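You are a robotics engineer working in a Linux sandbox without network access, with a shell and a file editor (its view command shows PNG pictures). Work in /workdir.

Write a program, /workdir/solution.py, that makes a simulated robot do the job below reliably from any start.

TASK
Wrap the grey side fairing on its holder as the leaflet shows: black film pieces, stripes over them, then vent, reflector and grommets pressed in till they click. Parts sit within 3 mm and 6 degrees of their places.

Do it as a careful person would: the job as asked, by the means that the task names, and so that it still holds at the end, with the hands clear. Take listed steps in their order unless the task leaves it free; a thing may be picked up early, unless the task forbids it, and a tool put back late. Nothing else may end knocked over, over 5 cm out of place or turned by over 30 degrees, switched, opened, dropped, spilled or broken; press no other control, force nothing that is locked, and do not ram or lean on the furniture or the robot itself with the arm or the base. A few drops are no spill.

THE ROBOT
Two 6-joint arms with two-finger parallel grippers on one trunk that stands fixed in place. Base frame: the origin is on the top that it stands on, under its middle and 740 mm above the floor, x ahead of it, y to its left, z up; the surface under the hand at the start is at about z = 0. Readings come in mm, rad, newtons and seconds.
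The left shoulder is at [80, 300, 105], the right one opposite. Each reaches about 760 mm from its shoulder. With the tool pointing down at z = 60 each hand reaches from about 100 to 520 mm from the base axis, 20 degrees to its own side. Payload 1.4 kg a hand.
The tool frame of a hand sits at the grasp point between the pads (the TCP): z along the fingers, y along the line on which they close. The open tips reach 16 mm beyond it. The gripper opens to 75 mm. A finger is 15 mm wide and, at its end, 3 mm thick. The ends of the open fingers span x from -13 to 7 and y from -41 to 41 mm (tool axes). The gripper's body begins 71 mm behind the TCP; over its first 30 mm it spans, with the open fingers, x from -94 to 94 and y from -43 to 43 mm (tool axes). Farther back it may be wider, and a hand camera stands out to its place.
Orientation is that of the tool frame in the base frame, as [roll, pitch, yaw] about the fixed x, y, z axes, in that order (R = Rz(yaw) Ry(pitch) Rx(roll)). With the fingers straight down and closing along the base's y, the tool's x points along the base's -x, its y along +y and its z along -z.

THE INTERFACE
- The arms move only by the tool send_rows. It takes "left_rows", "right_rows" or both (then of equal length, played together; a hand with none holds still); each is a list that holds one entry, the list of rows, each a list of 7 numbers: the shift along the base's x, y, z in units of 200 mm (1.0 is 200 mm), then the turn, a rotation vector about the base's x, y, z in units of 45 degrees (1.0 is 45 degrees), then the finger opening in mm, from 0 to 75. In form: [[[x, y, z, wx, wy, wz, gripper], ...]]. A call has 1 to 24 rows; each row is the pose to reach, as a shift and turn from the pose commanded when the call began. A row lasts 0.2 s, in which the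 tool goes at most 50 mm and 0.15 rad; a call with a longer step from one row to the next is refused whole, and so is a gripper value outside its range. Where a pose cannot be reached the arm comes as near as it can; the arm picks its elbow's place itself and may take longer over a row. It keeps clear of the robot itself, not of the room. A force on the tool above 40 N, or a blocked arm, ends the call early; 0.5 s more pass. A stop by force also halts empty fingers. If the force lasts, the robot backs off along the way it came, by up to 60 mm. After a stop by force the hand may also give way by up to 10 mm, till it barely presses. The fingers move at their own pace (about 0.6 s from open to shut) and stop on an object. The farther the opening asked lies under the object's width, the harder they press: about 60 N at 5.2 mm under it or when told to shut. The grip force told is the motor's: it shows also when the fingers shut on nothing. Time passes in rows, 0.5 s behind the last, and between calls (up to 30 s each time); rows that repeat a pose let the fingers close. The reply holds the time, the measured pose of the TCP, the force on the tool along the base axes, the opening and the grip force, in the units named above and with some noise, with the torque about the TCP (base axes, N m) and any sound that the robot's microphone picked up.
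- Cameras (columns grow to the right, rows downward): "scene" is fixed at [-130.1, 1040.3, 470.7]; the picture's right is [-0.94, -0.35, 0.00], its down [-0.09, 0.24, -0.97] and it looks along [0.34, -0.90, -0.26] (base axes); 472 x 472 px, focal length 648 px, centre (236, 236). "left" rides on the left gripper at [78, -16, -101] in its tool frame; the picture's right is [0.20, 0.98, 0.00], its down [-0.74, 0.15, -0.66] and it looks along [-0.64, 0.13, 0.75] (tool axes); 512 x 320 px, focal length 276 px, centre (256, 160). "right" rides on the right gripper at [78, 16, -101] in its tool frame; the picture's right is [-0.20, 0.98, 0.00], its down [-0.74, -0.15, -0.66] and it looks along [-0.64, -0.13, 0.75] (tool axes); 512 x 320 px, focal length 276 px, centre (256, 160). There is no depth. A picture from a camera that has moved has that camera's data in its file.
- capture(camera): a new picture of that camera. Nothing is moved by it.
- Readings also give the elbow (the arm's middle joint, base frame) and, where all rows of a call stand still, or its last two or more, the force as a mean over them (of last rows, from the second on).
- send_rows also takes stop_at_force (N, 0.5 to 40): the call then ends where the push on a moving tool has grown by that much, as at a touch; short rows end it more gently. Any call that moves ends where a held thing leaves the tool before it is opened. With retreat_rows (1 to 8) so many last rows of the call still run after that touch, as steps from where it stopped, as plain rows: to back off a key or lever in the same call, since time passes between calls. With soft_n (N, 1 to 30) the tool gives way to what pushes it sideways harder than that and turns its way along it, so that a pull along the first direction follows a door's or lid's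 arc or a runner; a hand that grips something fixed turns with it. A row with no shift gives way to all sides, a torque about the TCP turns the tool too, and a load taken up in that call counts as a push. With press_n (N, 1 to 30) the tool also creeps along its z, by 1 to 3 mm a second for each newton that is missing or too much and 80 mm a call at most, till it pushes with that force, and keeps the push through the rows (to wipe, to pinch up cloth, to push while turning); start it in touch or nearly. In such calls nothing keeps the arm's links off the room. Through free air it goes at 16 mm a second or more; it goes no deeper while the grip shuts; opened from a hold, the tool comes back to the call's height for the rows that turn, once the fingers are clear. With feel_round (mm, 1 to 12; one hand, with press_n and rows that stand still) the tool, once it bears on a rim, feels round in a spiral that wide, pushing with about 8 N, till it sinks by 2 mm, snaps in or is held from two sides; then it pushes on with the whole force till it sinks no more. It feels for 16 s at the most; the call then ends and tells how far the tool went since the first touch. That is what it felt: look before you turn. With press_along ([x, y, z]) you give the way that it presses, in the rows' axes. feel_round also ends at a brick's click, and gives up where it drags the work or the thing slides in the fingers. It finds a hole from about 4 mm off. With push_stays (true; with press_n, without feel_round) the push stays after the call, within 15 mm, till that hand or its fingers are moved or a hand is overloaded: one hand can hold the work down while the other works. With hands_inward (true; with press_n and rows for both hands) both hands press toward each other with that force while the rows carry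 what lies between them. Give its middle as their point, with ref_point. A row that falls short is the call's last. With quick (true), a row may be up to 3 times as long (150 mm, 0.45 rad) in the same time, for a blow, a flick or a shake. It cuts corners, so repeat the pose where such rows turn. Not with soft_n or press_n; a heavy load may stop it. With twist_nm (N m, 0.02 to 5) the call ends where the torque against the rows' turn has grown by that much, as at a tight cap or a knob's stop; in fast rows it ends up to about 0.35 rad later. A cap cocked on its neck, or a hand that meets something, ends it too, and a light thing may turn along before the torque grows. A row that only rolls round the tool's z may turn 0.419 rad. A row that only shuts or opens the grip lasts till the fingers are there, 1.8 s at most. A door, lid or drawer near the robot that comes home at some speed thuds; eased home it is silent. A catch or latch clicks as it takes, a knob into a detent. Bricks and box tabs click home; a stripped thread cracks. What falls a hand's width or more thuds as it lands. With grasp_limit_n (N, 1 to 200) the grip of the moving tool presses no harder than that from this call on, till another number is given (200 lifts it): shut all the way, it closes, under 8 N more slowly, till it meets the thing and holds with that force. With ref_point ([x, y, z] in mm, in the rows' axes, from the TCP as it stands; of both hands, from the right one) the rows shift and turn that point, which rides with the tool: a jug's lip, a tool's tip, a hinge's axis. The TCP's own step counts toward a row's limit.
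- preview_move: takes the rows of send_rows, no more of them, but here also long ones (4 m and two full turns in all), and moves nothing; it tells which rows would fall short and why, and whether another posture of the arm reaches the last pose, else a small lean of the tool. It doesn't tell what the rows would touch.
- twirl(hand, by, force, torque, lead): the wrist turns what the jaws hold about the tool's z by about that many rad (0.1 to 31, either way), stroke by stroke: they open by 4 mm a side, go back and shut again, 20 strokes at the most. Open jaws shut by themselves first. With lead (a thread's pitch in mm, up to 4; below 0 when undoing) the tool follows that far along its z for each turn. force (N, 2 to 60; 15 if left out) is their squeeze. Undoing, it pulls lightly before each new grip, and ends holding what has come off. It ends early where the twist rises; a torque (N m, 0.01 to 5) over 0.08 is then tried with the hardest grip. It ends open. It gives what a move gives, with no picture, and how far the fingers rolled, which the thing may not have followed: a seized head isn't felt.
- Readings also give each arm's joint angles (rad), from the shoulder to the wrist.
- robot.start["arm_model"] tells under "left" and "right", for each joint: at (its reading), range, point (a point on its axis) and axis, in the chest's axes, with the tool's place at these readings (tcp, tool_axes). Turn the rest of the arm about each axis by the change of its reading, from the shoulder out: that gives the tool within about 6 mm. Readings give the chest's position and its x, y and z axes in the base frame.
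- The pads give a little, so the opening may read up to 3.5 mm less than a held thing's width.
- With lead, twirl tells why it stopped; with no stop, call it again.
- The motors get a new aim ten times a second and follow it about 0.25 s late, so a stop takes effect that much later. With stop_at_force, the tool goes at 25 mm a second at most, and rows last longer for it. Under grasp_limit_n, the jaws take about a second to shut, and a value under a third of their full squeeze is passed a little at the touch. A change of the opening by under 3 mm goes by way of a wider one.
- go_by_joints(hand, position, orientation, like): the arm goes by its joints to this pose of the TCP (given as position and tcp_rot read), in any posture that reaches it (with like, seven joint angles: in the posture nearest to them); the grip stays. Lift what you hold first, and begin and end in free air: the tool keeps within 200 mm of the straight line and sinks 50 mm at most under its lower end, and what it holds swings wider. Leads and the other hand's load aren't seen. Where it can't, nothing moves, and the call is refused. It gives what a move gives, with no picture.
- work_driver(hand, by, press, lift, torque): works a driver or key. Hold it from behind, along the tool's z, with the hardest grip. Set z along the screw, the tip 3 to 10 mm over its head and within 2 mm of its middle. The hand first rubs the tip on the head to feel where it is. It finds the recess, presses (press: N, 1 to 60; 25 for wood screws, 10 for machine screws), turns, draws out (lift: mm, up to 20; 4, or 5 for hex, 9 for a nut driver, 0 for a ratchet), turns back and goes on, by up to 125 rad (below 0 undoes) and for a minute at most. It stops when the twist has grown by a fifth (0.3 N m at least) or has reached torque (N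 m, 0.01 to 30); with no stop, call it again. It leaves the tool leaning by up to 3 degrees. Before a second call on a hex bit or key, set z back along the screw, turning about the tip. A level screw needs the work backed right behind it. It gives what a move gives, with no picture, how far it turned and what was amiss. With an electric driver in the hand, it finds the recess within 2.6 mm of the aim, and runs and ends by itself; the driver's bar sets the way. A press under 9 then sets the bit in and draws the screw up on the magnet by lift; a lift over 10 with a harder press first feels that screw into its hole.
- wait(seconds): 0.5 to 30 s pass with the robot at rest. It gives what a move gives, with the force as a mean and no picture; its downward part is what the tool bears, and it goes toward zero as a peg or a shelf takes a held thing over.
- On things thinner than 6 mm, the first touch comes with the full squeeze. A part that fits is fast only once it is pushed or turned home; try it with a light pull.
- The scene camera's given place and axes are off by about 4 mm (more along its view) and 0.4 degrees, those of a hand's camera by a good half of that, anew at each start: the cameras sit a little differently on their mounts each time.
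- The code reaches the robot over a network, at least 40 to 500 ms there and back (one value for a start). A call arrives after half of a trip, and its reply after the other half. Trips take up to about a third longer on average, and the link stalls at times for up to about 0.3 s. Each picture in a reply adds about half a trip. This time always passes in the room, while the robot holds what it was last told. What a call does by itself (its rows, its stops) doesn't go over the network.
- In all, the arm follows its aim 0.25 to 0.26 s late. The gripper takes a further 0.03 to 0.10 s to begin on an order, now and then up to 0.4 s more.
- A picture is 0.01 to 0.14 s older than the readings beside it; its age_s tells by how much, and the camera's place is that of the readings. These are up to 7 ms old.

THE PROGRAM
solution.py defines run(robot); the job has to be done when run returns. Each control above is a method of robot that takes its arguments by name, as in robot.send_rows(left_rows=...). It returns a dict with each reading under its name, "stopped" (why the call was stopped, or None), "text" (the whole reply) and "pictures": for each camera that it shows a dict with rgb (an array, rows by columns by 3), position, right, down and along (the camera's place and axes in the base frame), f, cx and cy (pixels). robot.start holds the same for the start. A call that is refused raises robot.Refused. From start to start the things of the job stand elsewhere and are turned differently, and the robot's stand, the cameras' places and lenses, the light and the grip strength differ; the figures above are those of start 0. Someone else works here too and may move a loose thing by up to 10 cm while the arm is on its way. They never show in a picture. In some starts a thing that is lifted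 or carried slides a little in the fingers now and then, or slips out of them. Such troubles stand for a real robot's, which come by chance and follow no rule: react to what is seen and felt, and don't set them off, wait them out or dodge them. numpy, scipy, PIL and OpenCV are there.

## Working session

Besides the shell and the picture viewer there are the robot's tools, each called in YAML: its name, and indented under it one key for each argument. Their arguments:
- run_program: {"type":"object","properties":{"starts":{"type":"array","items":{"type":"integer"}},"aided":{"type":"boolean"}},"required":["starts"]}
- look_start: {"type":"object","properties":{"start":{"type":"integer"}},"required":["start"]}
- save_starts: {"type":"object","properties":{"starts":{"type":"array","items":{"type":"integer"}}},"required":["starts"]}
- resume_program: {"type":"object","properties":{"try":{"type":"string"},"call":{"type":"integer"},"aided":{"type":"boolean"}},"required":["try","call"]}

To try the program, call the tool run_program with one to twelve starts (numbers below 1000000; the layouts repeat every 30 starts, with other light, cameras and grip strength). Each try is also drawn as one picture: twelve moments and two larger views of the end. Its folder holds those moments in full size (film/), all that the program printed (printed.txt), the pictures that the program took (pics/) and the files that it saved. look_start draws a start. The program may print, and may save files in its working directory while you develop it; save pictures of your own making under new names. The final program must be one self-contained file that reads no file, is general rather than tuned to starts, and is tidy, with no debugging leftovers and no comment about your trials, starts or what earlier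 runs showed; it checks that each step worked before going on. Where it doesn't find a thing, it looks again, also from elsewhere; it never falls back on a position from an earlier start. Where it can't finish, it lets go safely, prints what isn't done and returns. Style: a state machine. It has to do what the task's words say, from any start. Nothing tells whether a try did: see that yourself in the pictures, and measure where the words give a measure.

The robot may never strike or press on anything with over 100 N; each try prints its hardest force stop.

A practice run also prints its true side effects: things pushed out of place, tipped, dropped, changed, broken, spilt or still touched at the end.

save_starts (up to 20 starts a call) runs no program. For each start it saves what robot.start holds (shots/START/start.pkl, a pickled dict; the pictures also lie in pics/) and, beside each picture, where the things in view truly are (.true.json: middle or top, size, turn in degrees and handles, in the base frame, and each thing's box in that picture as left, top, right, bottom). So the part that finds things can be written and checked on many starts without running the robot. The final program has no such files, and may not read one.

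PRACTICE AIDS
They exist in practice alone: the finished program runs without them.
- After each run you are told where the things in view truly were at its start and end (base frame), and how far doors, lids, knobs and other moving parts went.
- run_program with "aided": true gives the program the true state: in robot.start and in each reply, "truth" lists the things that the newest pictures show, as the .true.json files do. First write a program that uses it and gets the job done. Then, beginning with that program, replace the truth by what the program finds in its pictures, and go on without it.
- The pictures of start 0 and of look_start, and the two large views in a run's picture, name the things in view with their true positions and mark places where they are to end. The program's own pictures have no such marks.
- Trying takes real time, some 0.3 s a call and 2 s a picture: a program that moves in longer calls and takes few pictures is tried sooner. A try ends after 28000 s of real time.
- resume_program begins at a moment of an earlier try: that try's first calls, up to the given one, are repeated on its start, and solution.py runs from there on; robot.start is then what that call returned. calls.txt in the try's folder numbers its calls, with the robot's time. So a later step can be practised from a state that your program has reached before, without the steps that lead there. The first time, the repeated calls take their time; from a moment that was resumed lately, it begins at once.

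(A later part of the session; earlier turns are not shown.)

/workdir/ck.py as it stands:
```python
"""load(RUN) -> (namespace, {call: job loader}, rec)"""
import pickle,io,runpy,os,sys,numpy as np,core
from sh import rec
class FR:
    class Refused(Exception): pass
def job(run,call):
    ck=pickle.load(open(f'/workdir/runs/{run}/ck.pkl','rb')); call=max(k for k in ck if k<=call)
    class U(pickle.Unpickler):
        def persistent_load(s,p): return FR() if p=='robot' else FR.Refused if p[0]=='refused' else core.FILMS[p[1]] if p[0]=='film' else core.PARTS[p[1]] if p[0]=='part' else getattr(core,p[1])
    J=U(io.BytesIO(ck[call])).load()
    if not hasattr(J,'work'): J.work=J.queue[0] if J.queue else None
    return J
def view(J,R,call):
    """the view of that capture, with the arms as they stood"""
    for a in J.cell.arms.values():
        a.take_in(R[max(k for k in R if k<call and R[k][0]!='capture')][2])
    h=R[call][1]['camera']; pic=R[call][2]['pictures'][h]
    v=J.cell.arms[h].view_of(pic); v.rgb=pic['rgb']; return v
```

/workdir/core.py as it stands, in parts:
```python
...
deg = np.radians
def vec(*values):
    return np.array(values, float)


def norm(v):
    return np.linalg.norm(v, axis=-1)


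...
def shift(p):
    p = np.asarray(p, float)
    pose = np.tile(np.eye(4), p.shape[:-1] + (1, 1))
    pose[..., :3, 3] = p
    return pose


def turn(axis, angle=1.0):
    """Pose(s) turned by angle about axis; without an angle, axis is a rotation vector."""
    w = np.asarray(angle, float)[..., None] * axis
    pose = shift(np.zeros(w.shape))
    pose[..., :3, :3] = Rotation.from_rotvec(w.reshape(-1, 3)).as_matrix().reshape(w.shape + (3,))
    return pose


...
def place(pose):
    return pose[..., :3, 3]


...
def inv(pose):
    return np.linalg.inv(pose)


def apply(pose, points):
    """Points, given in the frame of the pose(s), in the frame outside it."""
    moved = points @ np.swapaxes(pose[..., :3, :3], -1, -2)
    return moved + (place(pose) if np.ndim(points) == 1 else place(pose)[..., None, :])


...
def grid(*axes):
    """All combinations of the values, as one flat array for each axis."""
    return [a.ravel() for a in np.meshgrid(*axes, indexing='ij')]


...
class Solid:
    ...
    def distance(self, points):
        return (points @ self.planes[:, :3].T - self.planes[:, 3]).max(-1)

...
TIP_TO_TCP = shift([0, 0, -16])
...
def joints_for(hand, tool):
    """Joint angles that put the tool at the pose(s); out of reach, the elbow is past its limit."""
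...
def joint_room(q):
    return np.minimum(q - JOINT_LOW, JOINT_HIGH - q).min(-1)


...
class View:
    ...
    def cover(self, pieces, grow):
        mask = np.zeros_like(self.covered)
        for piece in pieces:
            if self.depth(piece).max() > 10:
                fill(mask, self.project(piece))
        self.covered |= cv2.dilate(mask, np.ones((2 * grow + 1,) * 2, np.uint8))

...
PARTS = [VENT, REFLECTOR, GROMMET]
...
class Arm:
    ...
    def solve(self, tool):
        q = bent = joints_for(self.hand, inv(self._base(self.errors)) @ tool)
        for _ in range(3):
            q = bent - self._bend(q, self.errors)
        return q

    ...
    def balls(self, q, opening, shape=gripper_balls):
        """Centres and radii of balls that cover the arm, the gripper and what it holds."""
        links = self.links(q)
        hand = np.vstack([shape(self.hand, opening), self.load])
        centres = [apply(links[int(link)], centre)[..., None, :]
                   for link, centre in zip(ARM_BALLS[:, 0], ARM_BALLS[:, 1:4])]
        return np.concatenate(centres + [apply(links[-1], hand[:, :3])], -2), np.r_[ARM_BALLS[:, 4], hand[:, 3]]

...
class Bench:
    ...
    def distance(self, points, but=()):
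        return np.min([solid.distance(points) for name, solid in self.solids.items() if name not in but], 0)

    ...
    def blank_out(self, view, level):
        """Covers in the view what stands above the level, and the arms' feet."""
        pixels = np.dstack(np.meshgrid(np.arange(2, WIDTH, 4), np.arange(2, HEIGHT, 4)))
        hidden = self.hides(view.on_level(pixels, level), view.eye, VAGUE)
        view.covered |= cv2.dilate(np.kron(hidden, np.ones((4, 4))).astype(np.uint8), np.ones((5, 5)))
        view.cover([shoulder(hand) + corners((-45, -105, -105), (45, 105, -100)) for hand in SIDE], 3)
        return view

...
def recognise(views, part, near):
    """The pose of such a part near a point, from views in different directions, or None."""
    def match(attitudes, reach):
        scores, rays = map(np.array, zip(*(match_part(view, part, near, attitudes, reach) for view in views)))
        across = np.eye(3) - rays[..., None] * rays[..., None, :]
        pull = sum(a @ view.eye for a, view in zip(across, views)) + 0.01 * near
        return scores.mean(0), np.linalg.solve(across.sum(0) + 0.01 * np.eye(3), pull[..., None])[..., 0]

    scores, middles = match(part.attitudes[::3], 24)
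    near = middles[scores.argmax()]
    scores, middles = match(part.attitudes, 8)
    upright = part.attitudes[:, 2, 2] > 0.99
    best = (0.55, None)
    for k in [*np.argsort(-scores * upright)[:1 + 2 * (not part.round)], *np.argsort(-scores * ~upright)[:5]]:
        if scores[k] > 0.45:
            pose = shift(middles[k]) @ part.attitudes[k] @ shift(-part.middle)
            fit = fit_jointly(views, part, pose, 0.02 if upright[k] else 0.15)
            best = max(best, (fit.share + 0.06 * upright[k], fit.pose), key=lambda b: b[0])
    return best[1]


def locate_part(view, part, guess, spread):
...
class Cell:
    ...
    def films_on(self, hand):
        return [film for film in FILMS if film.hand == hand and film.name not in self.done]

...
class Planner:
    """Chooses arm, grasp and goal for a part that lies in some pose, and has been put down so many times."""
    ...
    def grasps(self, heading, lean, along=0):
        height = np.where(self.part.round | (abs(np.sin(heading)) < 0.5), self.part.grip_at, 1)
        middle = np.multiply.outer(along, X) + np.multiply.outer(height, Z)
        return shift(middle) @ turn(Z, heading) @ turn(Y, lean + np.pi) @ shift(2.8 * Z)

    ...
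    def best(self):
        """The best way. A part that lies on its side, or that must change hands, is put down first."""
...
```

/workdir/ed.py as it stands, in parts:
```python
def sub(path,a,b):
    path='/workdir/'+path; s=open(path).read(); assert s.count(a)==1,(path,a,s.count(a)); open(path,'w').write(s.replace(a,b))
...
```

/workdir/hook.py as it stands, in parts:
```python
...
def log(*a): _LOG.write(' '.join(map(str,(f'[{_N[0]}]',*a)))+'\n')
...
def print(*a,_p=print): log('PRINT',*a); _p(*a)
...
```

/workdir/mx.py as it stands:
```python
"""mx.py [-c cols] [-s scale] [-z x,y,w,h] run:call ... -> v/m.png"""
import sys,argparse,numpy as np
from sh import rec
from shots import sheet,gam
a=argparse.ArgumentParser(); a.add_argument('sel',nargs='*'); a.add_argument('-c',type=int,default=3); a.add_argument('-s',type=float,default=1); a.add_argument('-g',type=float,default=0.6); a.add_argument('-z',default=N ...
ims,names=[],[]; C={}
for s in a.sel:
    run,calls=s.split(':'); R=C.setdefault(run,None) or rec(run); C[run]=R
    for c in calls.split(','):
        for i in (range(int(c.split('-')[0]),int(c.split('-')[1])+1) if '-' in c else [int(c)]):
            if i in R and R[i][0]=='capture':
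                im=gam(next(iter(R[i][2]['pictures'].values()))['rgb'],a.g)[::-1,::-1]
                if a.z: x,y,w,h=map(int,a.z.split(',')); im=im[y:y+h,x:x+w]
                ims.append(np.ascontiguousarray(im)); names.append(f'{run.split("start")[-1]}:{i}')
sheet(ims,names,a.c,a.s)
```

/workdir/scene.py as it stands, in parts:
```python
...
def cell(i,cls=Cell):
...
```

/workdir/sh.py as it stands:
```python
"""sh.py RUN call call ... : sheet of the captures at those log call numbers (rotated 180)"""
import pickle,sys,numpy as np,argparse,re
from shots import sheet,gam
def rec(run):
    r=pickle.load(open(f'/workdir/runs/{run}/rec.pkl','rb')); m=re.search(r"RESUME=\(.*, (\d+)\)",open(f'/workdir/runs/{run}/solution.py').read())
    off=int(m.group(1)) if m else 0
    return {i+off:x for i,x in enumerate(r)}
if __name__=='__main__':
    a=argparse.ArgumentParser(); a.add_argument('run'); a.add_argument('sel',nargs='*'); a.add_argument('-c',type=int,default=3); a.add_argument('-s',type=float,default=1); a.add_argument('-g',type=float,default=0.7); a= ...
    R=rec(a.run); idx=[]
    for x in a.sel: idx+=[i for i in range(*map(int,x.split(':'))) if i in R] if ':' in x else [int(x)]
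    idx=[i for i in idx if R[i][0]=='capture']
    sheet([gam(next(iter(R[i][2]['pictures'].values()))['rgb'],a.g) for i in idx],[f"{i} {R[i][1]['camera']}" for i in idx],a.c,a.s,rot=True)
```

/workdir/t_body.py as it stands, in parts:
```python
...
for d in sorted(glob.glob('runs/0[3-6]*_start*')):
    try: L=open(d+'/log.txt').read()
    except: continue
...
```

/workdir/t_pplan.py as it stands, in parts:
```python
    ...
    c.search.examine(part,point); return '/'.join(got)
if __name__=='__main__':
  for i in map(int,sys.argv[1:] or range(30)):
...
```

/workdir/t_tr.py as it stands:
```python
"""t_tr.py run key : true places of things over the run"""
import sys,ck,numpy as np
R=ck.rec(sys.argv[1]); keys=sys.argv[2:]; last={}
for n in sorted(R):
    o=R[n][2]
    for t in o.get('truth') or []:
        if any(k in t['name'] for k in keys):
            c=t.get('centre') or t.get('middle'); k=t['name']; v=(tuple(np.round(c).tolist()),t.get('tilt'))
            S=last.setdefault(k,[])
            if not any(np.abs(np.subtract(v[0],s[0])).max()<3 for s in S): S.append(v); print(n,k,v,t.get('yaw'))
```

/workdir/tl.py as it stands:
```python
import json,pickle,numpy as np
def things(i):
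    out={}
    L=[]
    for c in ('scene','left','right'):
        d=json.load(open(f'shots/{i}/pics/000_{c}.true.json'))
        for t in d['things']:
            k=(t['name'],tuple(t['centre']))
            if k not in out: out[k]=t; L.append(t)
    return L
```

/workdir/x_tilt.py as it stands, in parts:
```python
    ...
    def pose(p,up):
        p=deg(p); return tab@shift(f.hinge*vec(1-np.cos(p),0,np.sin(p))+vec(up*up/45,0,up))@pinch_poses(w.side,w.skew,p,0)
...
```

```bash
cd /workdir && python3 - <<'E'
import ck,numpy as np
from core import *
np.set_printoptions(precision=0,suppress=True,linewidth=200)
R=ck.rec('062_start2'); J=ck.job('062_start2',90); a=J.cell.arms['left']
rows=np.array(R[91][1]['left_rows'][0]); aim=a.aim
for r in rows:
    T=aim.copy(); T[:3,:3]=Rotation.from_rotvec(r[3:6]*deg(45)).as_matrix()@aim[:3,:3]; T[:3,3]+=200*r[:3]
    q=joints_for('left',T@inv(TIP_TO_TCP)); c,rad=a.balls(q,r[6]); d=norm(c-(257,205,12))-rad
    print(place(T),T[:3,2]*100,'min z',(c[:,2]-rad).min().round(),'to refl',d.min().round(),d.argmin())
print(R[91][2]['text'])
E
grep -il "moved\|someone" runs/06*/printed.txt runs/05*/printed.txt 2>/dev/null | head
```

```text
[322.  15.  98.] [  5. -20. -98.] min z 78.0 to refl 171.0 165
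[316.  50.  97.] [  5. -18. -98.] min z 77.0 to refl 158.0 20
[308.  84.  93.] [  5. -16. -99.] min z 74.0 to refl 126.0 20
[296. 117.  88.] [  5. -14. -99.] min z 69.0 to refl 96.0 19
[282. 148.  80.] [  5. -12. -99.] min z 61.0 to refl 70.0 19
[266. 177.  69.] [  4. -10. -99.] min z 51.0 to refl 55.0 19
[261. 204.  57.] [  2. -12. -99.] min z 38.0 to refl 46.0 13
[261. 204.  57.] [  2. -12. -99.] min z 38.0 to refl 46.0 13
[261. 204.  57.] [  2. -12. -99.] min z 38.0 to refl 46.0 13
t: 181.3
left_position: [258.1, 205.2, 59.4]
left_tcp_rot: [3.124, 0.12, 1.615]
left_ft_force: [1.4, -2.8, 0.6]
left_mean force: [1.17, -1.13, 0.56]
left_moment: [-0.02, -0.01, 0.02]
left_opening: 74.8
left_gripper_force: 0.0
left_joint angles: [0.543, -0.157, 0.0, 2.218, 0.998, 1.48, -0.979]
left_elbow: [42.0, 311.1, 366.1]
right_position: [312.9, -383.2, 216.6]
right_tcp_rot: [-2.935, 0.516, -3.028]
right_ft_force: [0.5, 0.4, 0.3]
right_mean force: [-0.17, -0.36, 0.23]
right_moment: [-0.02, 0.0, -0.02]
right_opening: 75.0
right_gripper_force: 0.1
right_joint angles: [-0.257, -0.314, 0.0, 1.775, 1.127, 1.587, -0.319]
right_elbow: [-0.0, -284.0, 355.9]
left joints allow a turn about the tool's z of: [1.047, -3.316]
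chest position: [0.0, -0.1, 105.0]
chest axes: [[1.0, 0.0, 0.0], [0.0, 1.0, 0.0], [0.0, 0.0, 1.0]]
```

View /workdir/v/m.png

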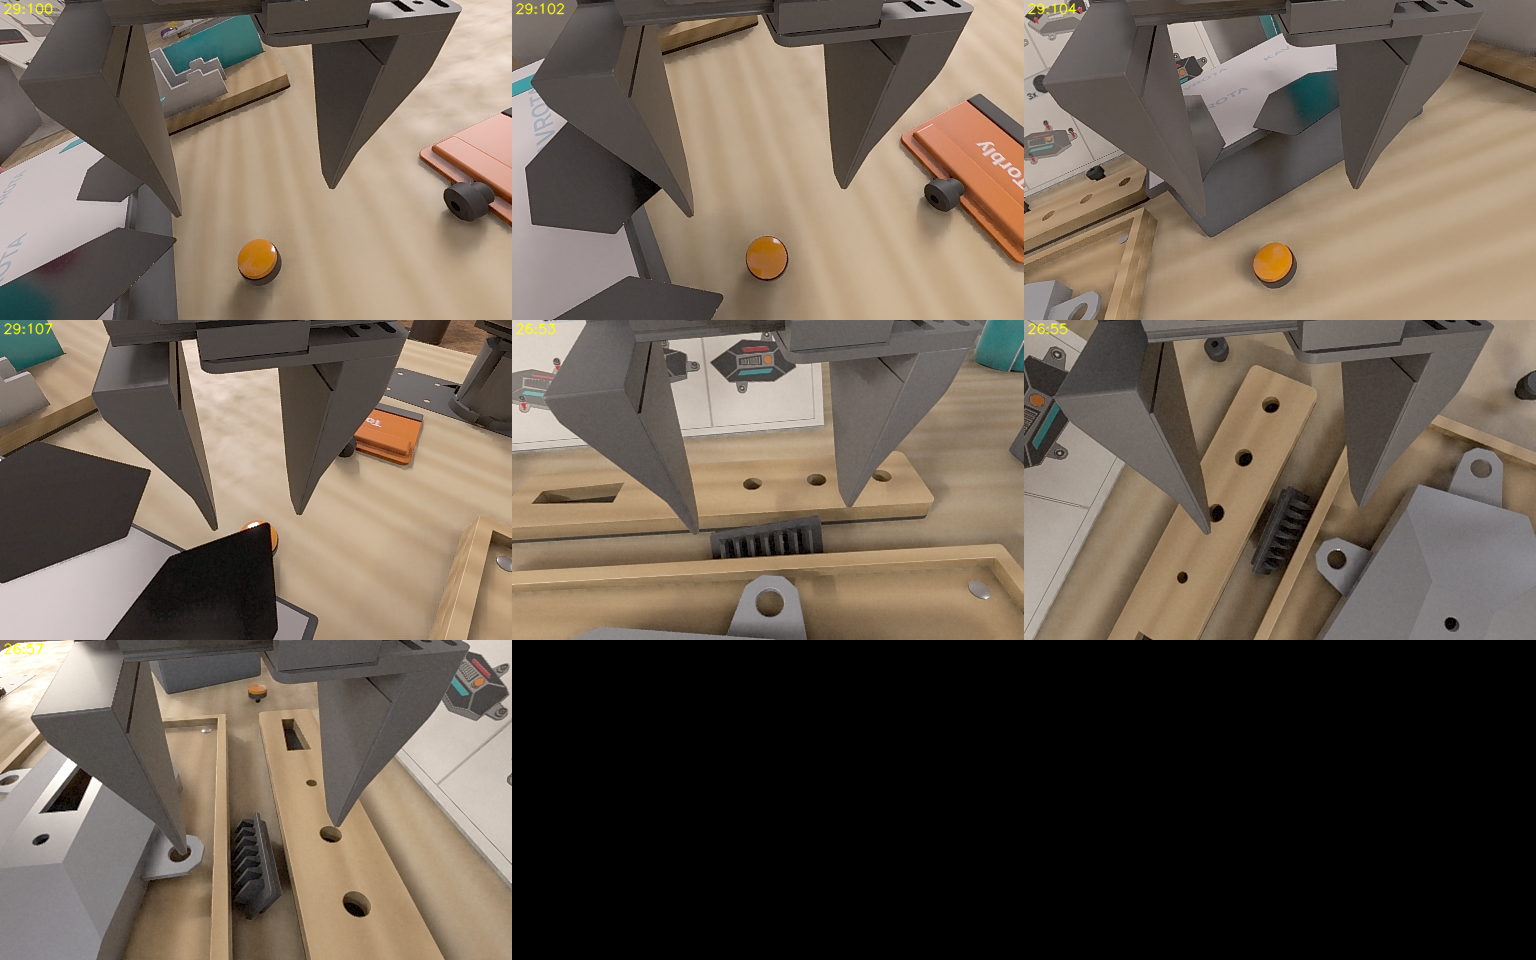

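```bash
cd /workdir && cat > t_jump.py <<'E'
import ck,numpy as np,glob,pickle
for d in sorted(glob.glob('runs/0[3-6]*_start*')):
    try: R=ck.rec(d.split('/')[1])
    except Exception as e: continue
    if not R[min(R)][2].get('truth'): continue
    last=None; jumps=[]
    for n in sorted(R):
        o=R[n][2]; T=o.get('truth')
        if not T or 'left_position' not in o: continue
        hands=np.array([o['left_position'],o['right_position']]); ops=(o['left_opening'],o['right_opening'])
        cur=[(t['name'],np.array(t['centre']),t.get('tilt')) for t in T if 'centre' in t and not any(k in t['name'] for k in ('film','stripe'))]
        if last is not None and [c[0] for c in cur]==[c[0] for c in last[0]] and R[n][0]=='send_rows':
            for a,b in zip(last[0],cur):
                dd=np.linalg.norm(a[1]-b[1])
                if dd>25 and np.linalg.norm(hands-b[1],axis=1).min()>35: jumps.append((n,a[0],a[1].tolist(),a[2],b[1].tolist(),b[2],round(dd)))
        last=(cur,hands)
    print(d[5:],len(R),jumps)
E
python3 t_jump.py 2>&1 | cut -c1-260
```

```text
031_start1 113 []
031_start16 116 [(1, 'liner block', [441.0, 204.0, 35.0], 0, [465.0, -363.0, 35.0], 0, 568), (1, 'liner block', [465.0, -363.0, 35.0], 0, [441.0, 204.0, 35.0], 0, 568), (2, 'liner block', [465.0, -363.0, 35.0], 0, [441.0, 204.0, 35.0], 0, 568), (2, 'liner bloc
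031_start2 116 [(1, 'liner block', [435.0, 260.0, 35.0], 0, [454.0, -374.0, 35.0], 0, 634), (1, 'liner block', [454.0, -374.0, 35.0], 0, [435.0, 260.0, 35.0], 0, 634), (2, 'liner block', [454.0, -374.0, 35.0], 0, [435.0, 260.0, 35.0], 0, 634), (2, 'liner block
031_start21 106 [(45, 'liner block', [394.0, 279.0, 35.0], 0, [454.0, -399.0, 35.0], 0, 681), (45, 'liner block', [454.0, -399.0, 35.0], 0, [394.0, 279.0, 35.0], 0, 681), (47, 'liner block', [454.0, -399.0, 35.0], 0, [394.0, 279.0, 35.0], 0, 681), (47, 'liner 
031_start23 106 [(99, 'liner block', [459.0, -430.0, 35.0], 0, [377.0, 197.0, 35.0], 0, 632), (99, 'liner block', [377.0, 197.0, 35.0], 0, [459.0, -430.0, 35.0], 0, 632)]
031_start24 111 []
031_start26 112 []
031_start29 104 [(95, 'liner block', [450.0, -425.0, 35.0], 0, [461.0, 178.0, 35.0], 0, 603)]
031_start3 117 [(1, 'liner block', [459.0, 270.0, 35.0], 0, [459.0, -330.0, 35.0], 0, 600), (1, 'liner block', [459.0, -330.0, 35.0], 0, [459.0, 270.0, 35.0], 0, 600), (2, 'liner block', [459.0, -330.0, 35.0], 0, [459.0, 270.0, 35.0], 0, 600), (2, 'liner block
031_start33 419 [(1, 'liner block', [459.0, 270.0, 35.0], 0, [459.0, -330.0, 35.0], 0, 600), (1, 'liner block', [459.0, -330.0, 35.0], 0, [459.0, 270.0, 35.0], 0, 600), (2, 'liner block', [459.0, -330.0, 35.0], 0, [459.0, 270.0, 35.0], 0, 600), (2, 'liner bloc
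031_start7 109 [(29, 'liner block', [450.0, 102.0, 35.0], 0, [452.0, -542.0, 35.0], 0, 644), (29, 'liner block', [452.0, -542.0, 35.0], 0, [450.0, 102.0, 35.0], 0, 644)]
031_start8 111 []
062_start1 362 [(269, 'rubber grommet', [168.0, -98.0, 40.0], 13, [154.0, -108.0, 9.0], 90, 35)]
062_start16 374 [(1, 'liner block', [441.0, 204.0, 35.0], 0, [465.0, -363.0, 35.0], 0, 568), (1, 'liner block', [465.0, -363.0, 35.0], 0, [441.0, 204.0, 35.0], 0, 568)]
062_start18 309 [(1, 'liner block', [454.0, 250.0, 35.0], 0, [436.0, -371.0, 35.0], 0, 621), (1, 'liner block', [436.0, -371.0, 35.0], 0, [454.0, 250.0, 35.0], 0, 621), (2, 'liner block', [436.0, -371.0, 35.0], 0, [454.0, 250.0, 35.0], 0, 621), (2, 'liner bloc
062_start2 460 [(1, 'liner block', [435.0, 260.0, 35.0], 0, [454.0, -374.0, 35.0], 0, 634), (1, 'liner block', [454.0, -374.0, 35.0], 0, [435.0, 260.0, 35.0], 0, 634), (2, 'liner block', [454.0, -374.0, 35.0], 0, [435.0, 260.0, 35.0], 0, 634), (2, 'liner block
062_start21 303 [(258, 'liner block', [394.0, 279.0, 35.0], 0, [454.0, -399.0, 35.0], 0, 681), (258, 'liner block', [454.0, -399.0, 35.0], 0, [394.0, 279.0, 35.0], 0, 681)]
062_start23 330 [(279, 'liner block', [459.0, -430.0, 35.0], 0, [377.0, 197.0, 35.0], 0, 632), (279, 'liner block', [377.0, 197.0, 35.0], 0, [459.0, -430.0, 35.0], 0, 632), (281, 'liner block', [377.0, 197.0, 35.0], 0, [459.0, -430.0, 35.0], 0, 632), (281, 'li
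062_start24 243 [(140, 'liner block', [464.0, 185.0, 35.0], 0, [443.0, -447.0, 35.0], 0, 632), (187, 'liner block', [464.0, 185.0, 35.0], 0, [443.0, -447.0, 35.0], 0, 632), (189, 'liner block', [443.0, -447.0, 35.0], 0, [464.0, 185.0, 35.0], 0, 632)]
062_start26 86 []
062_start27 212 []
062_start29 145 []
062_start4 495 [(209, 'liner block', [460.0, 247.0, 35.0], 0, [442.0, -333.0, 35.0], 0, 580), (209, 'liner block', [442.0, -333.0, 35.0], 0, [460.0, 247.0, 35.0], 0, 580)]
062_start8 331 []
```

```bash
cd /workdir && python3 mx.py -c 3 062_start2:275-281 062_start23:286-292
```

```text
(no output)
```

View /workdir/v/m.png

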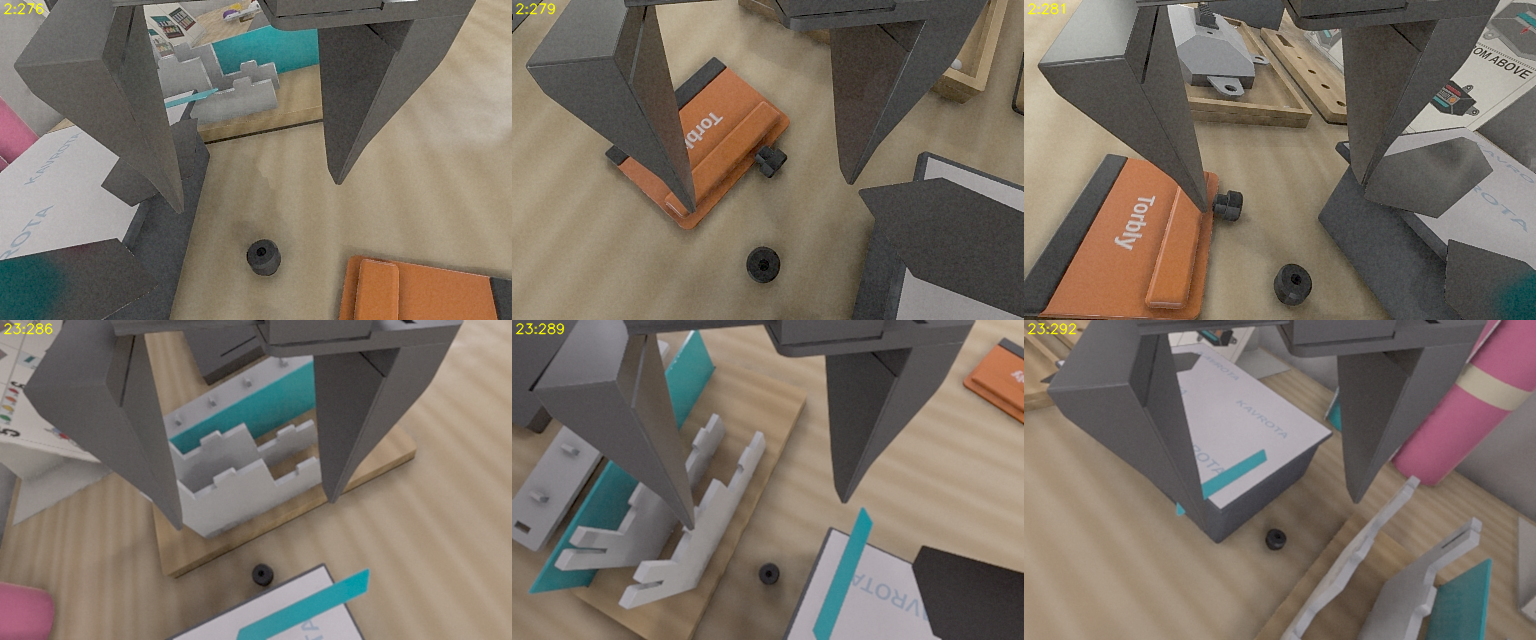

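```bash
cd /workdir && for s in 031_start1 031_start16 031_start2 031_start21 031_start23 031_start24 031_start26 031_start29 031_start3 031_start7 031_start8; do echo $s $(python3 t_tr.py $s reflector vent grommet | awk '$1>0' | grep -v "9.0), 0)" | cut -c1-70 | head -8 | tr '\n' ';'); done; for s in 1 16 18 21 23 24 26 27 29 4 8; do echo $s $(python3 t_tr.py 062_start$s reflector | cut -c1-70 | head -3 | tr '\n' ';') $(python3 t_tr.py 062_start$s vent | cut -c1-70 | head -2 | tr '\n' ';'); done
```

```text
031_start1 5 orange reflector ((250.0, -118.0, 10.0), 0) -18.0;
031_start16
031_start2
031_start21
031_start23
031_start24
031_start26
031_start29 84 orange reflector ((233.0, -336.0, 9.0), 44) 59.0;
031_start3
031_start7
031_start8
1 5 orange reflector ((250.0, -118.0, 10.0), 0) -18.0;120 orange reflector ((251.0, -119.0, 43.0), 0) -17.0;122 orange reflector ((320.0, 37.0, 78.0), 1) 44.0; 0 black vent grille ((536.0, 139.0, 10.0), 0) 104.0;75 black vent grille ((537.0, 144.0, 40.0), 0) 103.0;
16 0 orange reflector ((528.0, -1.0, 10.0), 0) 109.0;176 orange reflector ((529.0, 0.0, 14.0), 1) 109.0;177 orange reflector ((518.0, -4.0, 41.0), 1) 109.0; 0 black vent grille ((192.0, 175.0, 10.0), 0) 84.0;120 black vent grille ((194.0, 172.0, 43.0), 1) 84.0;
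18 0 orange reflector ((537.0, -11.0, 10.0), 0) 139.0;105 orange reflector ((543.0, 50.0, 9.0), 44) 148.0;131 orange reflector ((537.0, 57.0, 35.0), 44) 148.0; 0 black vent grille ((223.0, 210.0, 10.0), 0) 51.0;91 black vent grille ((223.0, 204.0, 42.0), 3) 47.0;
21 0 orange reflector ((435.0, -135.0, 10.0), 0) 35.0;110 orange reflector ((429.0, -136.0, 42.0), 1) 34.0;112 orange reflector ((321.0, -119.0, 76.0), 1) 124.0; 0 black vent grille ((475.0, 15.0, 19.0), 0) -90.0;83 black vent grille ((471.0, 15.0, 20.0), 1) -89.0;
23 0 orange reflector ((536.0, -166.0, 10.0), 0) 109.0;119 orange reflector ((533.0, -163.0, 39.0), 1) 109.0;121 orange reflector ((349.0, -172.0, 94.0), 10) -52.0; 0 black vent grille ((175.0, 14.0, 10.0), 0) 165.0;91 black vent grille ((174.0, 13.0, 42.0), 1) 166.0;
24 0 orange reflector ((438.0, -51.0, 9.0), 44) 132.0;136 orange reflector ((421.0, -51.0, 34.0), 44) 132.0;138 orange reflector ((320.0, -167.0, 78.0), 3) 77.0; 0 black vent grille ((284.0, 83.0, 10.0), 0) -147.0;111 black vent grille ((282.0, 79.0, 39.0), 1) -148.0;
26 0 orange reflector ((451.0, 227.0, 10.0), 0) 77.0; 0 black vent grille ((427.0, -18.0, 11.0), 59) -90.0;
27 5 orange reflector ((434.0, -30.0, 10.0), 0) 138.0;102 orange reflector ((430.0, -30.0, 40.0), 1) 138.0;104 orange reflector ((320.0, -70.0, 76.0), 1) -133.0; 0 black vent grille ((282.0, 165.0, 10.0), 0) -47.0;71 black vent grille ((279.0, 170.0, 41.0), 1) -47.0;
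29 0 orange reflector ((315.0, -386.0, 10.0), 0) 59.0; 0 black vent grille ((212.0, 135.0, 10.0), 0) 22.0;85 black vent grille ((203.0, 130.0, 41.0), 3) 20.0;
4 5 orange reflector ((272.0, 166.0, 10.0), 0) -96.0;120 orange reflector ((267.0, 168.0, 43.0), 4) -96.0;122 orange reflector ((320.0, -68.0, 80.0), 4) 175.0; 0 black vent grille ((468.0, 62.0, 19.0), 0) -89.0;81 black vent grille ((465.0, 70.0, 42.0), 0) -88.0;
8 0 orange reflector ((538.0, 67.0, 10.0), 0) 32.0;110 orange reflector ((527.0, 69.0, 38.0), 3) 32.0;112 orange reflector ((317.0, -117.0, 75.0), 3) -56.0; 0 black vent grille ((227.0, 146.0, 10.0), 0) 43.0;73 black vent grille ((223.0, 139.0, 43.0), 1) 42.0;
```

```bash
cd /workdir && python3 - <<'E'
from ed import *
sub('src/f_find.py','''    """The pose of such a part near a point, from views in different directions, or None."""''','''    """How well such a part near a point explains views from different directions, and its pose."""''')
sub('src/f_find.py','''    best = (0.55, None)
    for k in''','''    best = (0, None)
    for k in''')
sub('src/f_find.py','''            best = max(best, (fit.share + 0.06 * upright[k], fit.pose), key=lambda b: b[0])
    return best[1]''','''            best = max(best, (fit.share + 0.06 * upright[k], fit.pose), key=lambda b: b[0])
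            if DBG is not None: DBG.append((part.name[0],round(scores[k],2),round(fit.share,2),fit.found,int(np.degrees(np.arccos(min(1,fit.pose[2,2]))))))
    return best
DBG=None''')
E
python3 build.py >/dev/null; cat > t_rec2.py <<'E'
import sys,ck,core,re,glob,pickle,os
from core import *
np.set_printoptions(precision=1,suppress=True,linewidth=200)
def cases(pattern):
    for d in sorted(glob.glob('runs/'+pattern)):
        run=d.split('/')[1]; R=ck.rec(run); L=open(d+'/log.txt').read()
        for m in re.finditer(r'\[(\d+)\] examine (\w+) \[([^\]]+)\]',L):
            call=int(m.group(1)); near=vec(*map(float,m.group(3).split())); J=ck.job(run,call-1); c=J.cell
            prev=max(int(x) for x in re.findall(r'\[(\d+)\] (?:scan|STATE|examine)',L) if int(x)<call)
            views=[]
            for k in range(prev+1,call+1):
                if R[k][0]=='capture':
                    v=ck.view(J,R,k); v.cover([apply(block @ film.on_liner, film.outline) for hand, block in c.blocks.items() for film in c.films_on(hand)], 7)
                    views.append(c.bench.blank_out(v,max(near[2]+3,21)))
            T=[t for t in R[call][2].get('truth',[]) if any(k in t['name'] for k in ('grommet','refl','vent'))]
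            t=min(T,key=lambda t:norm(vec(*t['centre'])-near)) if T else None
            yield run,call,m.group(2),near,views,(t['name'].split()[1],t['tilt'],round(norm(vec(*t['centre'])-near))) if t else None
if __name__=='__main__':
  for run,call,name,near,views,t in cases(sys.argv[1]):
    out=[]
    for p in PARTS:
        if p.round==(name!='vent'):
            core.DBG=[]; s,P=recognise(views,p,near); out.append(sorted(core.DBG,key=lambda x:-x[2])[:(1 if p.round else 4)])
    print(run[9:],call,name[0],t,len(views),str(out).replace('np.float64','').replace('np.int64',''),flush=True)
E
(python3 t_rec2.py '062_start[12]' > /tmp/a1.txt; python3 t_rec2.py '062_start1[68]' >> /tmp/a1.txt;python3 t_rec2.py '062_start[48]' >> /tmp/a1.txt) & python3 t_rec2.py '062_start2[1-9]' > /tmp/a2.txt; wait; cat /tmp/a1.txt /tmp/a2.txt | tr -d "()'" | cut -c1-150
```

```text
1 65 v vent, 0, 11 3 [[v, 0.8, 0.82, 320, 0, v, 0.8, 0.76, 310, 1, v, 0.75, 0.71, 283, 24, v, 0.76, 0.65, 253, 179]]
1 107 r reflector, 0, 1 3 [[r, 0.74, 0.97, 196, 1], []]
1 150 g grommet, 0, 3 3 [[r, 0.61, 0.6, 109, 111], [g, 0.84, 1.0, 177, 0]]
1 184 g grommet, 0, 3 3 [[r, 0.57, 0.62, 117, 107], [g, 0.82, 0.98, 179, 0]]
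1 233 g grommet, 90, 5 3 [[r, 0.5, 0.46, 80, 122], [g, 0.72, 0.94, 132, 91]]
1 253 g grommet, 90, 2 3 [[r, 0.58, 0.48, 79, 101], [g, 0.81, 0.94, 131, 90]]
1 276 g grommet, 90, 18 3 [[r, 0.53, 0.43, 78, 107], [g, 0.82, 0.93, 141, 89]]
1 294 g grommet, 90, 3 3 [[r, 0.56, 0.44, 84, 110], [g, 0.83, 0.96, 148, 91]]
1 312 g grommet, 90, 3 3 [[r, 0.56, 0.42, 79, 108], [g, 0.83, 0.97, 150, 92]]
1 330 g grommet, 90, 4 3 [[r, 0.56, 0.43, 77, 106], [g, 0.83, 0.96, 148, 92]]
1 348 g grommet, 90, 4 3 [[r, 0.55, 0.45, 86, 107], [g, 0.83, 0.97, 149, 91]]
2 68 v vent, 0, 8 3 [[v, 0.84, 0.83, 342, 2, v, 0.81, 0.73, 309, 174, v, 0.76, 0.71, 287, 146, v, 0.77, 0.69, 261, 27]]
2 96 r reflector, 180, 90 3 [[], []]
2 254 r grommet, 93, 11 3 [[r, 0.63, 0.51, 94, 110], [g, 0.87, 0.79, 111, 89]]
2 260 r grommet, 0, 7 3 [[r, 0.67, 0.69, 124, 118], [g, 0.87, 0.95, 165, 0]]
2 281 r grommet, 0, 14 3 [[r, 0.64, 0.84, 171, 128], [g, 0.88, 0.99, 184, 0]]
2 289 r grommet, 0, 9 3 [[r, 0.62, 0.64, 114, 113], [g, 0.85, 0.98, 170, 0]]
2 308 r grommet, 90, 9 3 [[r, 0.59, 0.61, 99, 106], [g, 0.83, 0.86, 128, 89]]
2 334 r grommet, 90, 6 3 [[r, 0.65, 0.6, 111, 109], [g, 0.84, 0.95, 136, 87]]
2 358 r grommet, 90, 11 3 [[r, 0.61, 0.52, 92, 107], [g, 0.84, 0.94, 129, 83]]
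2 382 r grommet, 0, 12 3 [[r, 0.59, 0.76, 138, 113], [g, 0.83, 0.97, 173, 0]]
2 403 r grommet, 0, 5 3 [[r, 0.62, 0.73, 134, 129], [g, 0.87, 1.0, 174, 0]]
2 424 r grommet, 0, 7 3 [[r, 0.6, 0.66, 118, 128], [g, 0.85, 1.0, 174, 0]]
2 444 r grommet, 0, 7 3 [[r, 0.59, 0.71, 125, 125], [g, 0.85, 0.99, 172, 0]]
16 57 v grommet, 0, 156 3 [[]]
16 112 v vent, 0, 15 3 [[v, 0.79, 0.97, 402, 2, v, 0.83, 0.96, 397, 2, v, 0.81, 0.82, 322, 178, v, 0.79, 0.78, 302, 15]]
16 132 v vent, 0, 21 3 [[v, 0.81, 0.85, 355, 2, v, 0.77, 0.84, 342, 5, v, 0.75, 0.83, 335, 0, v, 0.8, 0.82, 355, 178]]
16 164 r reflector, 0, 16 3 [[r, 0.7, 0.94, 208, 1], []]
16 211 g grommet, 92, 11 3 [[r, 0.63, 0.49, 96, 120], [g, 0.85, 0.54, 95, 19]]
16 218 g grommet, 64, 17 3 [[r, 0.59, 0.55, 91, 103], [g, 0.82, 0.98, 150, 66]]
16 247 g grommet, 0, 12 3 [[r, 0.64, 0.81, 153, 126], [g, 0.88, 1.0, 182, 0]]
16 283 g grommet, 92, 14 3 [[r, 0.66, 0.55, 112, 125], [g, 0.85, 0.55, 90, 38]]
16 309 g grommet, 90, 17 3 [[r, 0.61, 0.45, 87, 107], [g, 0.86, 0.99, 144, 91]]
16 331 g grommet, 90, 14 3 [[r, 0.57, 0.44, 81, 110], [g, 0.82, 0.9, 139, 88]]
16 353 g grommet, 0, 15 3 [[r, 0.61, 0.73, 137, 131], [g, 0.84, 1.0, 176, 0]]
18 83 v vent, 0, 12 3 [[v, 0.87, 0.85, 365, 4, v, 0.86, 0.81, 376, 175, v, 0.84, 0.77, 274, 32, v, 0.83, 0.76, 361, 168]]
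18 111 r reflector, 44, 59 3 [[], []]
18 121 r reflector, 44, 11 3 [[r, 0.7, 0.92, 206, 43], []]
18 145 r reflector, 0, 9 3 [[r, 0.68, 0.95, 203, 0], []]
18 182 g grommet, 90, 8 3 [[r, 0.58, 0.41, 81, 112], [g, 0.82, 0.63, 92, 108]]
18 207 g grommet, 90, 10 3 [[r, 0.57, 0.45, 75, 103], [g, 0.82, 0.9, 136, 89]]
18 227 g grommet, 0, 8 3 [[r, 0.59, 0.59, 108, 113], [g, 0.82, 1.0, 182, 0]]
18 261 g grommet, 0, 8 3 [[r, 0.57, 0.6, 106, 112], [g, 0.77, 1.0, 160, 0]]
18 287 g grommet, 0, 8 3 [[r, 0.55, 0.56, 100, 108], [g, 0.78, 0.98, 175, 0]]
4 69 v vent, 0, 20 3 [[v, 0.81, 0.84, 339, 0, v, 0.79, 0.77, 292, 178, v, 0.82, 0.6, 296, 29, v, 0.81, 0.6, 270, 155]]
4 108 r reflector, 0, 13 3 [[r, 0.78, 0.99, 206, 0], []]
4 166 r reflector, 0, 11 3 [[r, 0.76, 0.96, 197, 1], []]
4 206 g grommet, 0, 18 3 [[r, 0.63, 0.73, 147, 129], [g, 0.84, 0.97, 177, 1]]
4 265 g grommet, 0, 10 3 [[r, 0.61, 0.66, 114, 112], [g, 0.84, 1.0, 173, 0]]
4 321 g grommet, 90, 53 3 [[], []]
4 328 g grommet, 0, 14 3 [[r, 0.51, 0.55, 111, 111], [g, 0.72, 0.98, 186, 0]]
4 368 g grommet, 90, 14 3 [[r, 0.61, 0.51, 96, 149], [g, 0.84, 1.0, 139, 87]]
4 389 g grommet, 90, 11 3 [[r, 0.58, 0.42, 69, 103], [g, 0.83, 0.93, 139, 89]]
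4 411 g grommet, 0, 10 3 [[r, 0.62, 0.69, 120, 113], [g, 0.85, 1.0, 173, 0]]
4 462 g grommet, 0, 14 3 [[r, 0.61, 0.71, 138, 127], [g, 0.83, 0.99, 180, 0]]
8 63 v vent, 0, 5 3 [[v, 0.87, 0.87, 328, 3, v, 0.77, 0.84, 318, 3, v, 0.86, 0.83, 360, 174, v, 0.84, 0.74, 262, 29]]
8 98 r reflector, 0, 6 3 [[r, 0.73, 0.96, 217, 1], []]
8 154 r reflector, 0, 3 3 [[r, 0.74, 0.94, 193, 0], []]
8 183 g grommet, 0, 9 3 [[r, 0.53, 0.68, 126, 114], [g, 0.73, 1.0, 182, 0]]
8 237 g grommet, 0, 3 3 [[r, 0.56, 0.5, 93, 113], [g, 0.78, 0.8, 141, 0]]
8 297 g grommet, 0, 5 3 [[r, 0.52, 0.58, 69, 99], [g, 0.73, 1.0, 123, 0]]
21 68 v vent, 0, 19 3 [[v, 0.79, 0.76, 307, 0, v, 0.82, 0.69, 340, 26, v, 0.76, 0.62, 283, 31, v, 0.79, 0.57, 280, 154]]
21 102 r reflector, 0, 15 3 [[r, 0.76, 0.82, 164, 1], []]
21 140 g grommet, 0, 21 3 [[r, 0.58, 0.68, 126, 113], [g, 0.82, 1.0, 178, 0]]
21 195 g grommet, 0, 17 3 [[r, 0.58, 0.57, 102, 120], [g, 0.79, 0.99, 171, 0]]
21 280 g grommet, 0, 17 3 [[r, 0.49, 0.57, 105, 109], [g, 0.69, 0.99, 180, 0]]
23 78 v vent, 0, 1 3 [[v, 0.8, 0.93, 383, 2, v, 0.79, 0.92, 382, 2, v, 0.77, 0.84, 326, 9, v, 0.79, 0.82, 312, 176]]
23 109 r reflector, 0, 5 3 [[r, 0.8, 0.99, 216, 0], []]
23 142 g grommet, 0, 4 3 [[r, 0.66, 0.63, 124, 120], [g, 0.81, 0.88, 156, 1]]
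23 185 g grommet, 0, 11 3 [[r, 0.62, 0.69, 131, 123], [g, 0.83, 0.99, 171, 0]]
23 292 g grommet, 0, 6 3 [[r, 0.59, 0.52, 66, 149], [g, 0.75, 1.0, 115, 1]]
23 301 g grommet, 0, 5 3 [[r, 0.58, 0.47, 61, 148], [g, 0.76, 1.0, 119, 0]]
23 310 g grommet, 0, 5 3 [[r, 0.59, 0.52, 66, 151], [g, 0.75, 1.0, 114, 0]]
23 319 g grommet, 0, 4 3 [[r, 0.58, 0.54, 75, 148], [g, 0.75, 1.0, 118, 0]]
23 328 g grommet, 0, 4 3 [[r, 0.59, 0.47, 60, 145], [g, 0.75, 1.0, 121, 0]]
24 100 v vent, 0, 7 3 [[v, 0.85, 0.89, 379, 3, v, 0.74, 0.88, 371, 2, v, 0.83, 0.86, 371, 175, v, 0.82, 0.75, 331, 136]]
24 128 r reflector, 44, 19 3 [[r, 0.61, 0.84, 178, 45], []]
24 153 g grommet, 0, 13 3 [[r, 0.63, 0.53, 91, 109], [g, 0.86, 0.99, 170, 0]]
24 190 g grommet, 0, 13 3 [[r, 0.65, 0.51, 110, 139], [g, 0.78, 0.75, 130, 0]]
24 218 g grommet, 0, 13 3 [[r, 0.54, 0.64, 106, 107], [g, 0.72, 0.93, 144, 0]]
26 57 v vent, 59, 6 3 [[v, 0.68, 0.6, 230, 1, v, 0.71, 0.55, 217, 62, v, 0.76, 0.54, 228, 2, v, 0.74, 0.54, 249, 156]]
26 63 v vent, 59, 7 3 [[v, 0.69, 0.58, 224, 2, v, 0.7, 0.52, 240, 35, v, 0.76, 0.49, 203, 2, v, 0.67, 0.45, 187, 4]]
26 70 v vent, 59, 7 3 [[v, 0.73, 0.52, 207, 62, v, 0.68, 0.51, 203, 2, v, 0.76, 0.48, 201, 4, v, 0.74, 0.46, 181, 166]]
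26 77 v vent, 59, 7 3 [[v, 0.68, 0.59, 239, 1, v, 0.75, 0.55, 218, 172, v, 0.76, 0.53, 227, 6, v, 0.66, 0.49, 198, 3]]
26 84 v vent, 59, 7 3 [[v, 0.72, 0.54, 215, 59, v, 0.68, 0.51, 208, 2, v, 0.76, 0.5, 218, 4, v, 0.66, 0.46, 198, 4]]
27 63 v vent, 0, 2 3 [[v, 0.86, 0.89, 375, 1, v, 0.76, 0.89, 374, 1, v, 0.84, 0.82, 359, 174, v, 0.84, 0.73, 288, 16]]
27 92 r reflector, 0, 6 3 [[r, 0.68, 0.87, 198, 1], []]
27 132 g grommet, 0, 5 3 [[r, 0.57, 0.6, 103, 112], [g, 0.79, 1.0, 172, 0]]
27 174 g grommet, 90, 3 3 [[r, 0.46, 0.36, 66, 95], [g, 0.7, 0.96, 137, 94]]
27 194 g grommet, 90, 2 3 [[r, 0.54, 0.46, 83, 109], [g, 0.78, 0.92, 135, 89]]
29 77 v vent, 0, 3 3 [[v, 0.86, 0.82, 329, 5, v, 0.72, 0.82, 327, 3, v, 0.85, 0.78, 288, 168, v, 0.82, 0.76, 269, 26]]
29 104 r reflector, 0, 10 3 [[r, 0.68, 0.97, 221, 0], []]
29 113 r reflector, 0, 10 3 [[r, 0.71, 0.97, 223, 0], []]
29 122 r reflector, 0, 10 3 [[r, 0.72, 0.96, 220, 0], []]
29 131 r reflector, 0, 10 3 [[r, 0.72, 0.97, 222, 0], []]
29 140 r reflector, 0, 10 3 [[r, 0.73, 0.97, 221, 0], []]
```

```bash
cd /workdir && cat > t_al.py <<'E'
import ck,scene
from core import *
np.set_printoptions(precision=1,suppress=True,linewidth=200)
J=ck.job('062_start23',292); w=J.work; c=J.cell; a=c.arms['right']; print(place(w.pose),place(c.fairing),place(c.blocks['right']),apply(inv(c.fairing),place(w.pose)),apply(inv(c.blocks['right']),place(w.pose)))
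P=Planner(c,w.part,w.pose)
h,l,r=grid(deg(range(0,360,10)),deg(range(-40,41,10)),deg([0,-12,12,-24,24]))
tools=w.pose@P.grasps(h,l)@turn(X,r); q=a.solve(tools); ok=joint_room(q)>0.02
room=np.full(len(q),-99.); room[ok]=a.room(q[ok],27,('clutter',),alone=True)
for k in np.argsort(-room)[:12]:
    print(np.degrees([h[k],l[k],r[k]]),scene.why(a,q[k],27)[:0],room[k].round(1),'off',a.room(a.solve(tools[k]@shift(-28*Z))[None],27,('clutter',),alone=True),joint_room(a.solve(tools[k]@shift(-28*Z))).round(2),joint_room(q[k]).round(2),tools[k][:3,0]*10,tools[k][:3,2]*10)
    cc,rr=a.balls(q[k][None],27); d={n:(s.distance(cc[0])-rr) for n,s in a.bench.solids.items() if n!='clutter'}; print('     ',[(n,round(v.min()),int(v.argmin()),cc[0][v.argmin()].round().tolist()) for n,v in d.items() if v.min()<5 and n!='bench'],len(rr))
E
python3 t_al.py; python3 -c "
import tl
print([(t['name'],t['centre'],t.get('size')) for t in tl.things(23) if any(k in t['name'] for k in ('rack','panel','sign','fairing','block'))])
print([(t['name'],t['centre'],t.get('size')) for t in tl.things(0) if any(k in t['name'] for k in ('rack','panel','sign','fairing'))])"
```

```text
[ 431.5 -560.     5.5] [ 317.9 -139.3    0. ] [ 460.1 -425.2    0. ] [421.6 110.4   5.5] [ -29.8 -134.5    5.5]
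[ 10. -20.   0.]  -7.4 off [-4.8] 0.53 0.61 [-9.2 -2.  -3.3] [ 3.2  0.6 -9.4]
      [('panels', -6, 162, [410.0, -600.0, 95.0]), ('right block', -7, 102, [400.0, -528.0, 62.0])] 168
[350.   0.   0.]  -8.4 off [-inf] -0.06 0.09 [-9.9  1.4  0.1] [ -0.1  -0.1 -10. ]
      [('panels', -8, 156, [484.0, -603.0, 100.0]), ('right block', -8, 98, [455.0, -524.0, 67.0])] 168
[0. 0. 0.]  -8.8 off [-inf] -0.02 0.11 [-10.   -0.3   0.1] [ -0.1  -0.1 -10. ]
      [('panels', 0, 162, [434.0, -595.0, 100.0]), ('right block', -9, 90, [496.0, -520.0, 66.0])] 168
[ 20. -20.   0.]  -9.2 off [-9.4] 0.45 0.54 [-8.8 -3.5 -3.3] [ 3.1  1.2 -9.5]
      [('panels', -9, 162, [418.0, -604.0, 95.0]), ('right block', -6, 78, [433.0, -528.0, 63.0])] 168
[ 10. -30.   0.]  -9.3 off [-4.3] 0.73 0.81 [-8.5 -1.8 -4.9] [ 4.8  0.9 -8.7]
      [('panels', -9, 162, [396.0, -603.0, 89.0]), ('right block', -9, 126, [387.0, -526.0, 64.0])] 168
[ 40. -30.  12.]  -9.5 off [-6.9] 0.69 0.72 [-6.5 -5.8 -4.8] [ 4.9  1.6 -8.6]
      [('panels', -8, 162, [408.0, -602.0, 93.0]), ('right block', -10, 62, [425.0, -524.0, 52.0])] 168
[  0. -10.   0.]  -9.7 off [-0.6] 0.32 0.41 [-9.9 -0.3 -1.6] [ 1.6 -0.1 -9.9]
      [('panels', -1, 162, [418.0, -595.0, 99.0]), ('right block', -10, 102, [415.0, -522.0, 66.0])] 168
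[350. -10.   0.]  -9.8 off [-5.] 0.34 0.43 [-9.8  1.4 -1.6] [ 1.6 -0.4 -9.9]
      [('panels', -6, 156, [468.0, -600.0, 108.0]), ('right block', -10, 102, [422.0, -520.0, 65.0])] 168
[ 30. -40.  12.]  -10.1 off [-6.8] 0.88 0.92 [-6.6 -4.1 -6.3] [ 6.3  1.5 -7.6]
      [('rack', 3, 165, [296.0, -596.0, 47.0]), ('panels', -10, 162, [389.0, -605.0, 84.0]), ('right block', -10, 122, [382.0, -526.0, 61.0])] 168
[ 50. -40.  24.]  -10.7 off [-7.4] 0.59 0.64 [-4.8 -6.1 -6.3] [ 6.7  2.  -7.1]
      [('rack', -5, 165, [303.0, -620.0, 39.0]), ('panels', -10, 162, [391.0, -605.0, 85.0]), ('right block', -11, 74, [407.0, -517.0, 64.0])] 168
[ 10. -10.   0.]  -10.8 off [-3.4] 0.3 0.39 [-9.7 -2.  -1.6] [ 1.6  0.2 -9.9]
      [('panels', -3, 162, [425.0, -597.0, 99.0]), ('right block', -11, 74, [465.0, -523.0, 62.0])] 168
[ 50. -20.   0.]  -10.8 off [-18.] 0.17 0.28 [-5.9 -7.4 -3.3] [ 2.   2.6 -9.5]
      [('panels', -11, 162, [442.0, -605.0, 95.0]), ('right block', -7, 62, [428.0, -526.0, 54.0])] 168
[('liner block', [377.0, 197.0, 35.0], [210.0, 168.0, 70.0]), ('stepped side panel', [394.0, -620.0, 64.0], [6.0, 146.0, 117.0]), ('slotted rack', [385.0, -665.0, 9.0], [124.0, 274.0, 18.0]), ('stepped side panel', [394.0, -665.0, 64.0], [6.0, 146.0, 117.0])]
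[('stepped side panel', [344.0, -670.0, 64.0], [6.0, 146.0, 117.0]), ('stepped side panel', [344.0, -715.0, 64.0], [6.0, 146.0, 117.0]), ('slotted rack', [335.0, -715.0, 9.0], [124.0, 274.0, 18.0]), ('teal header sign', [335.0, -760.0, 40.0], [250.0, 3.0, 72.0])]
```

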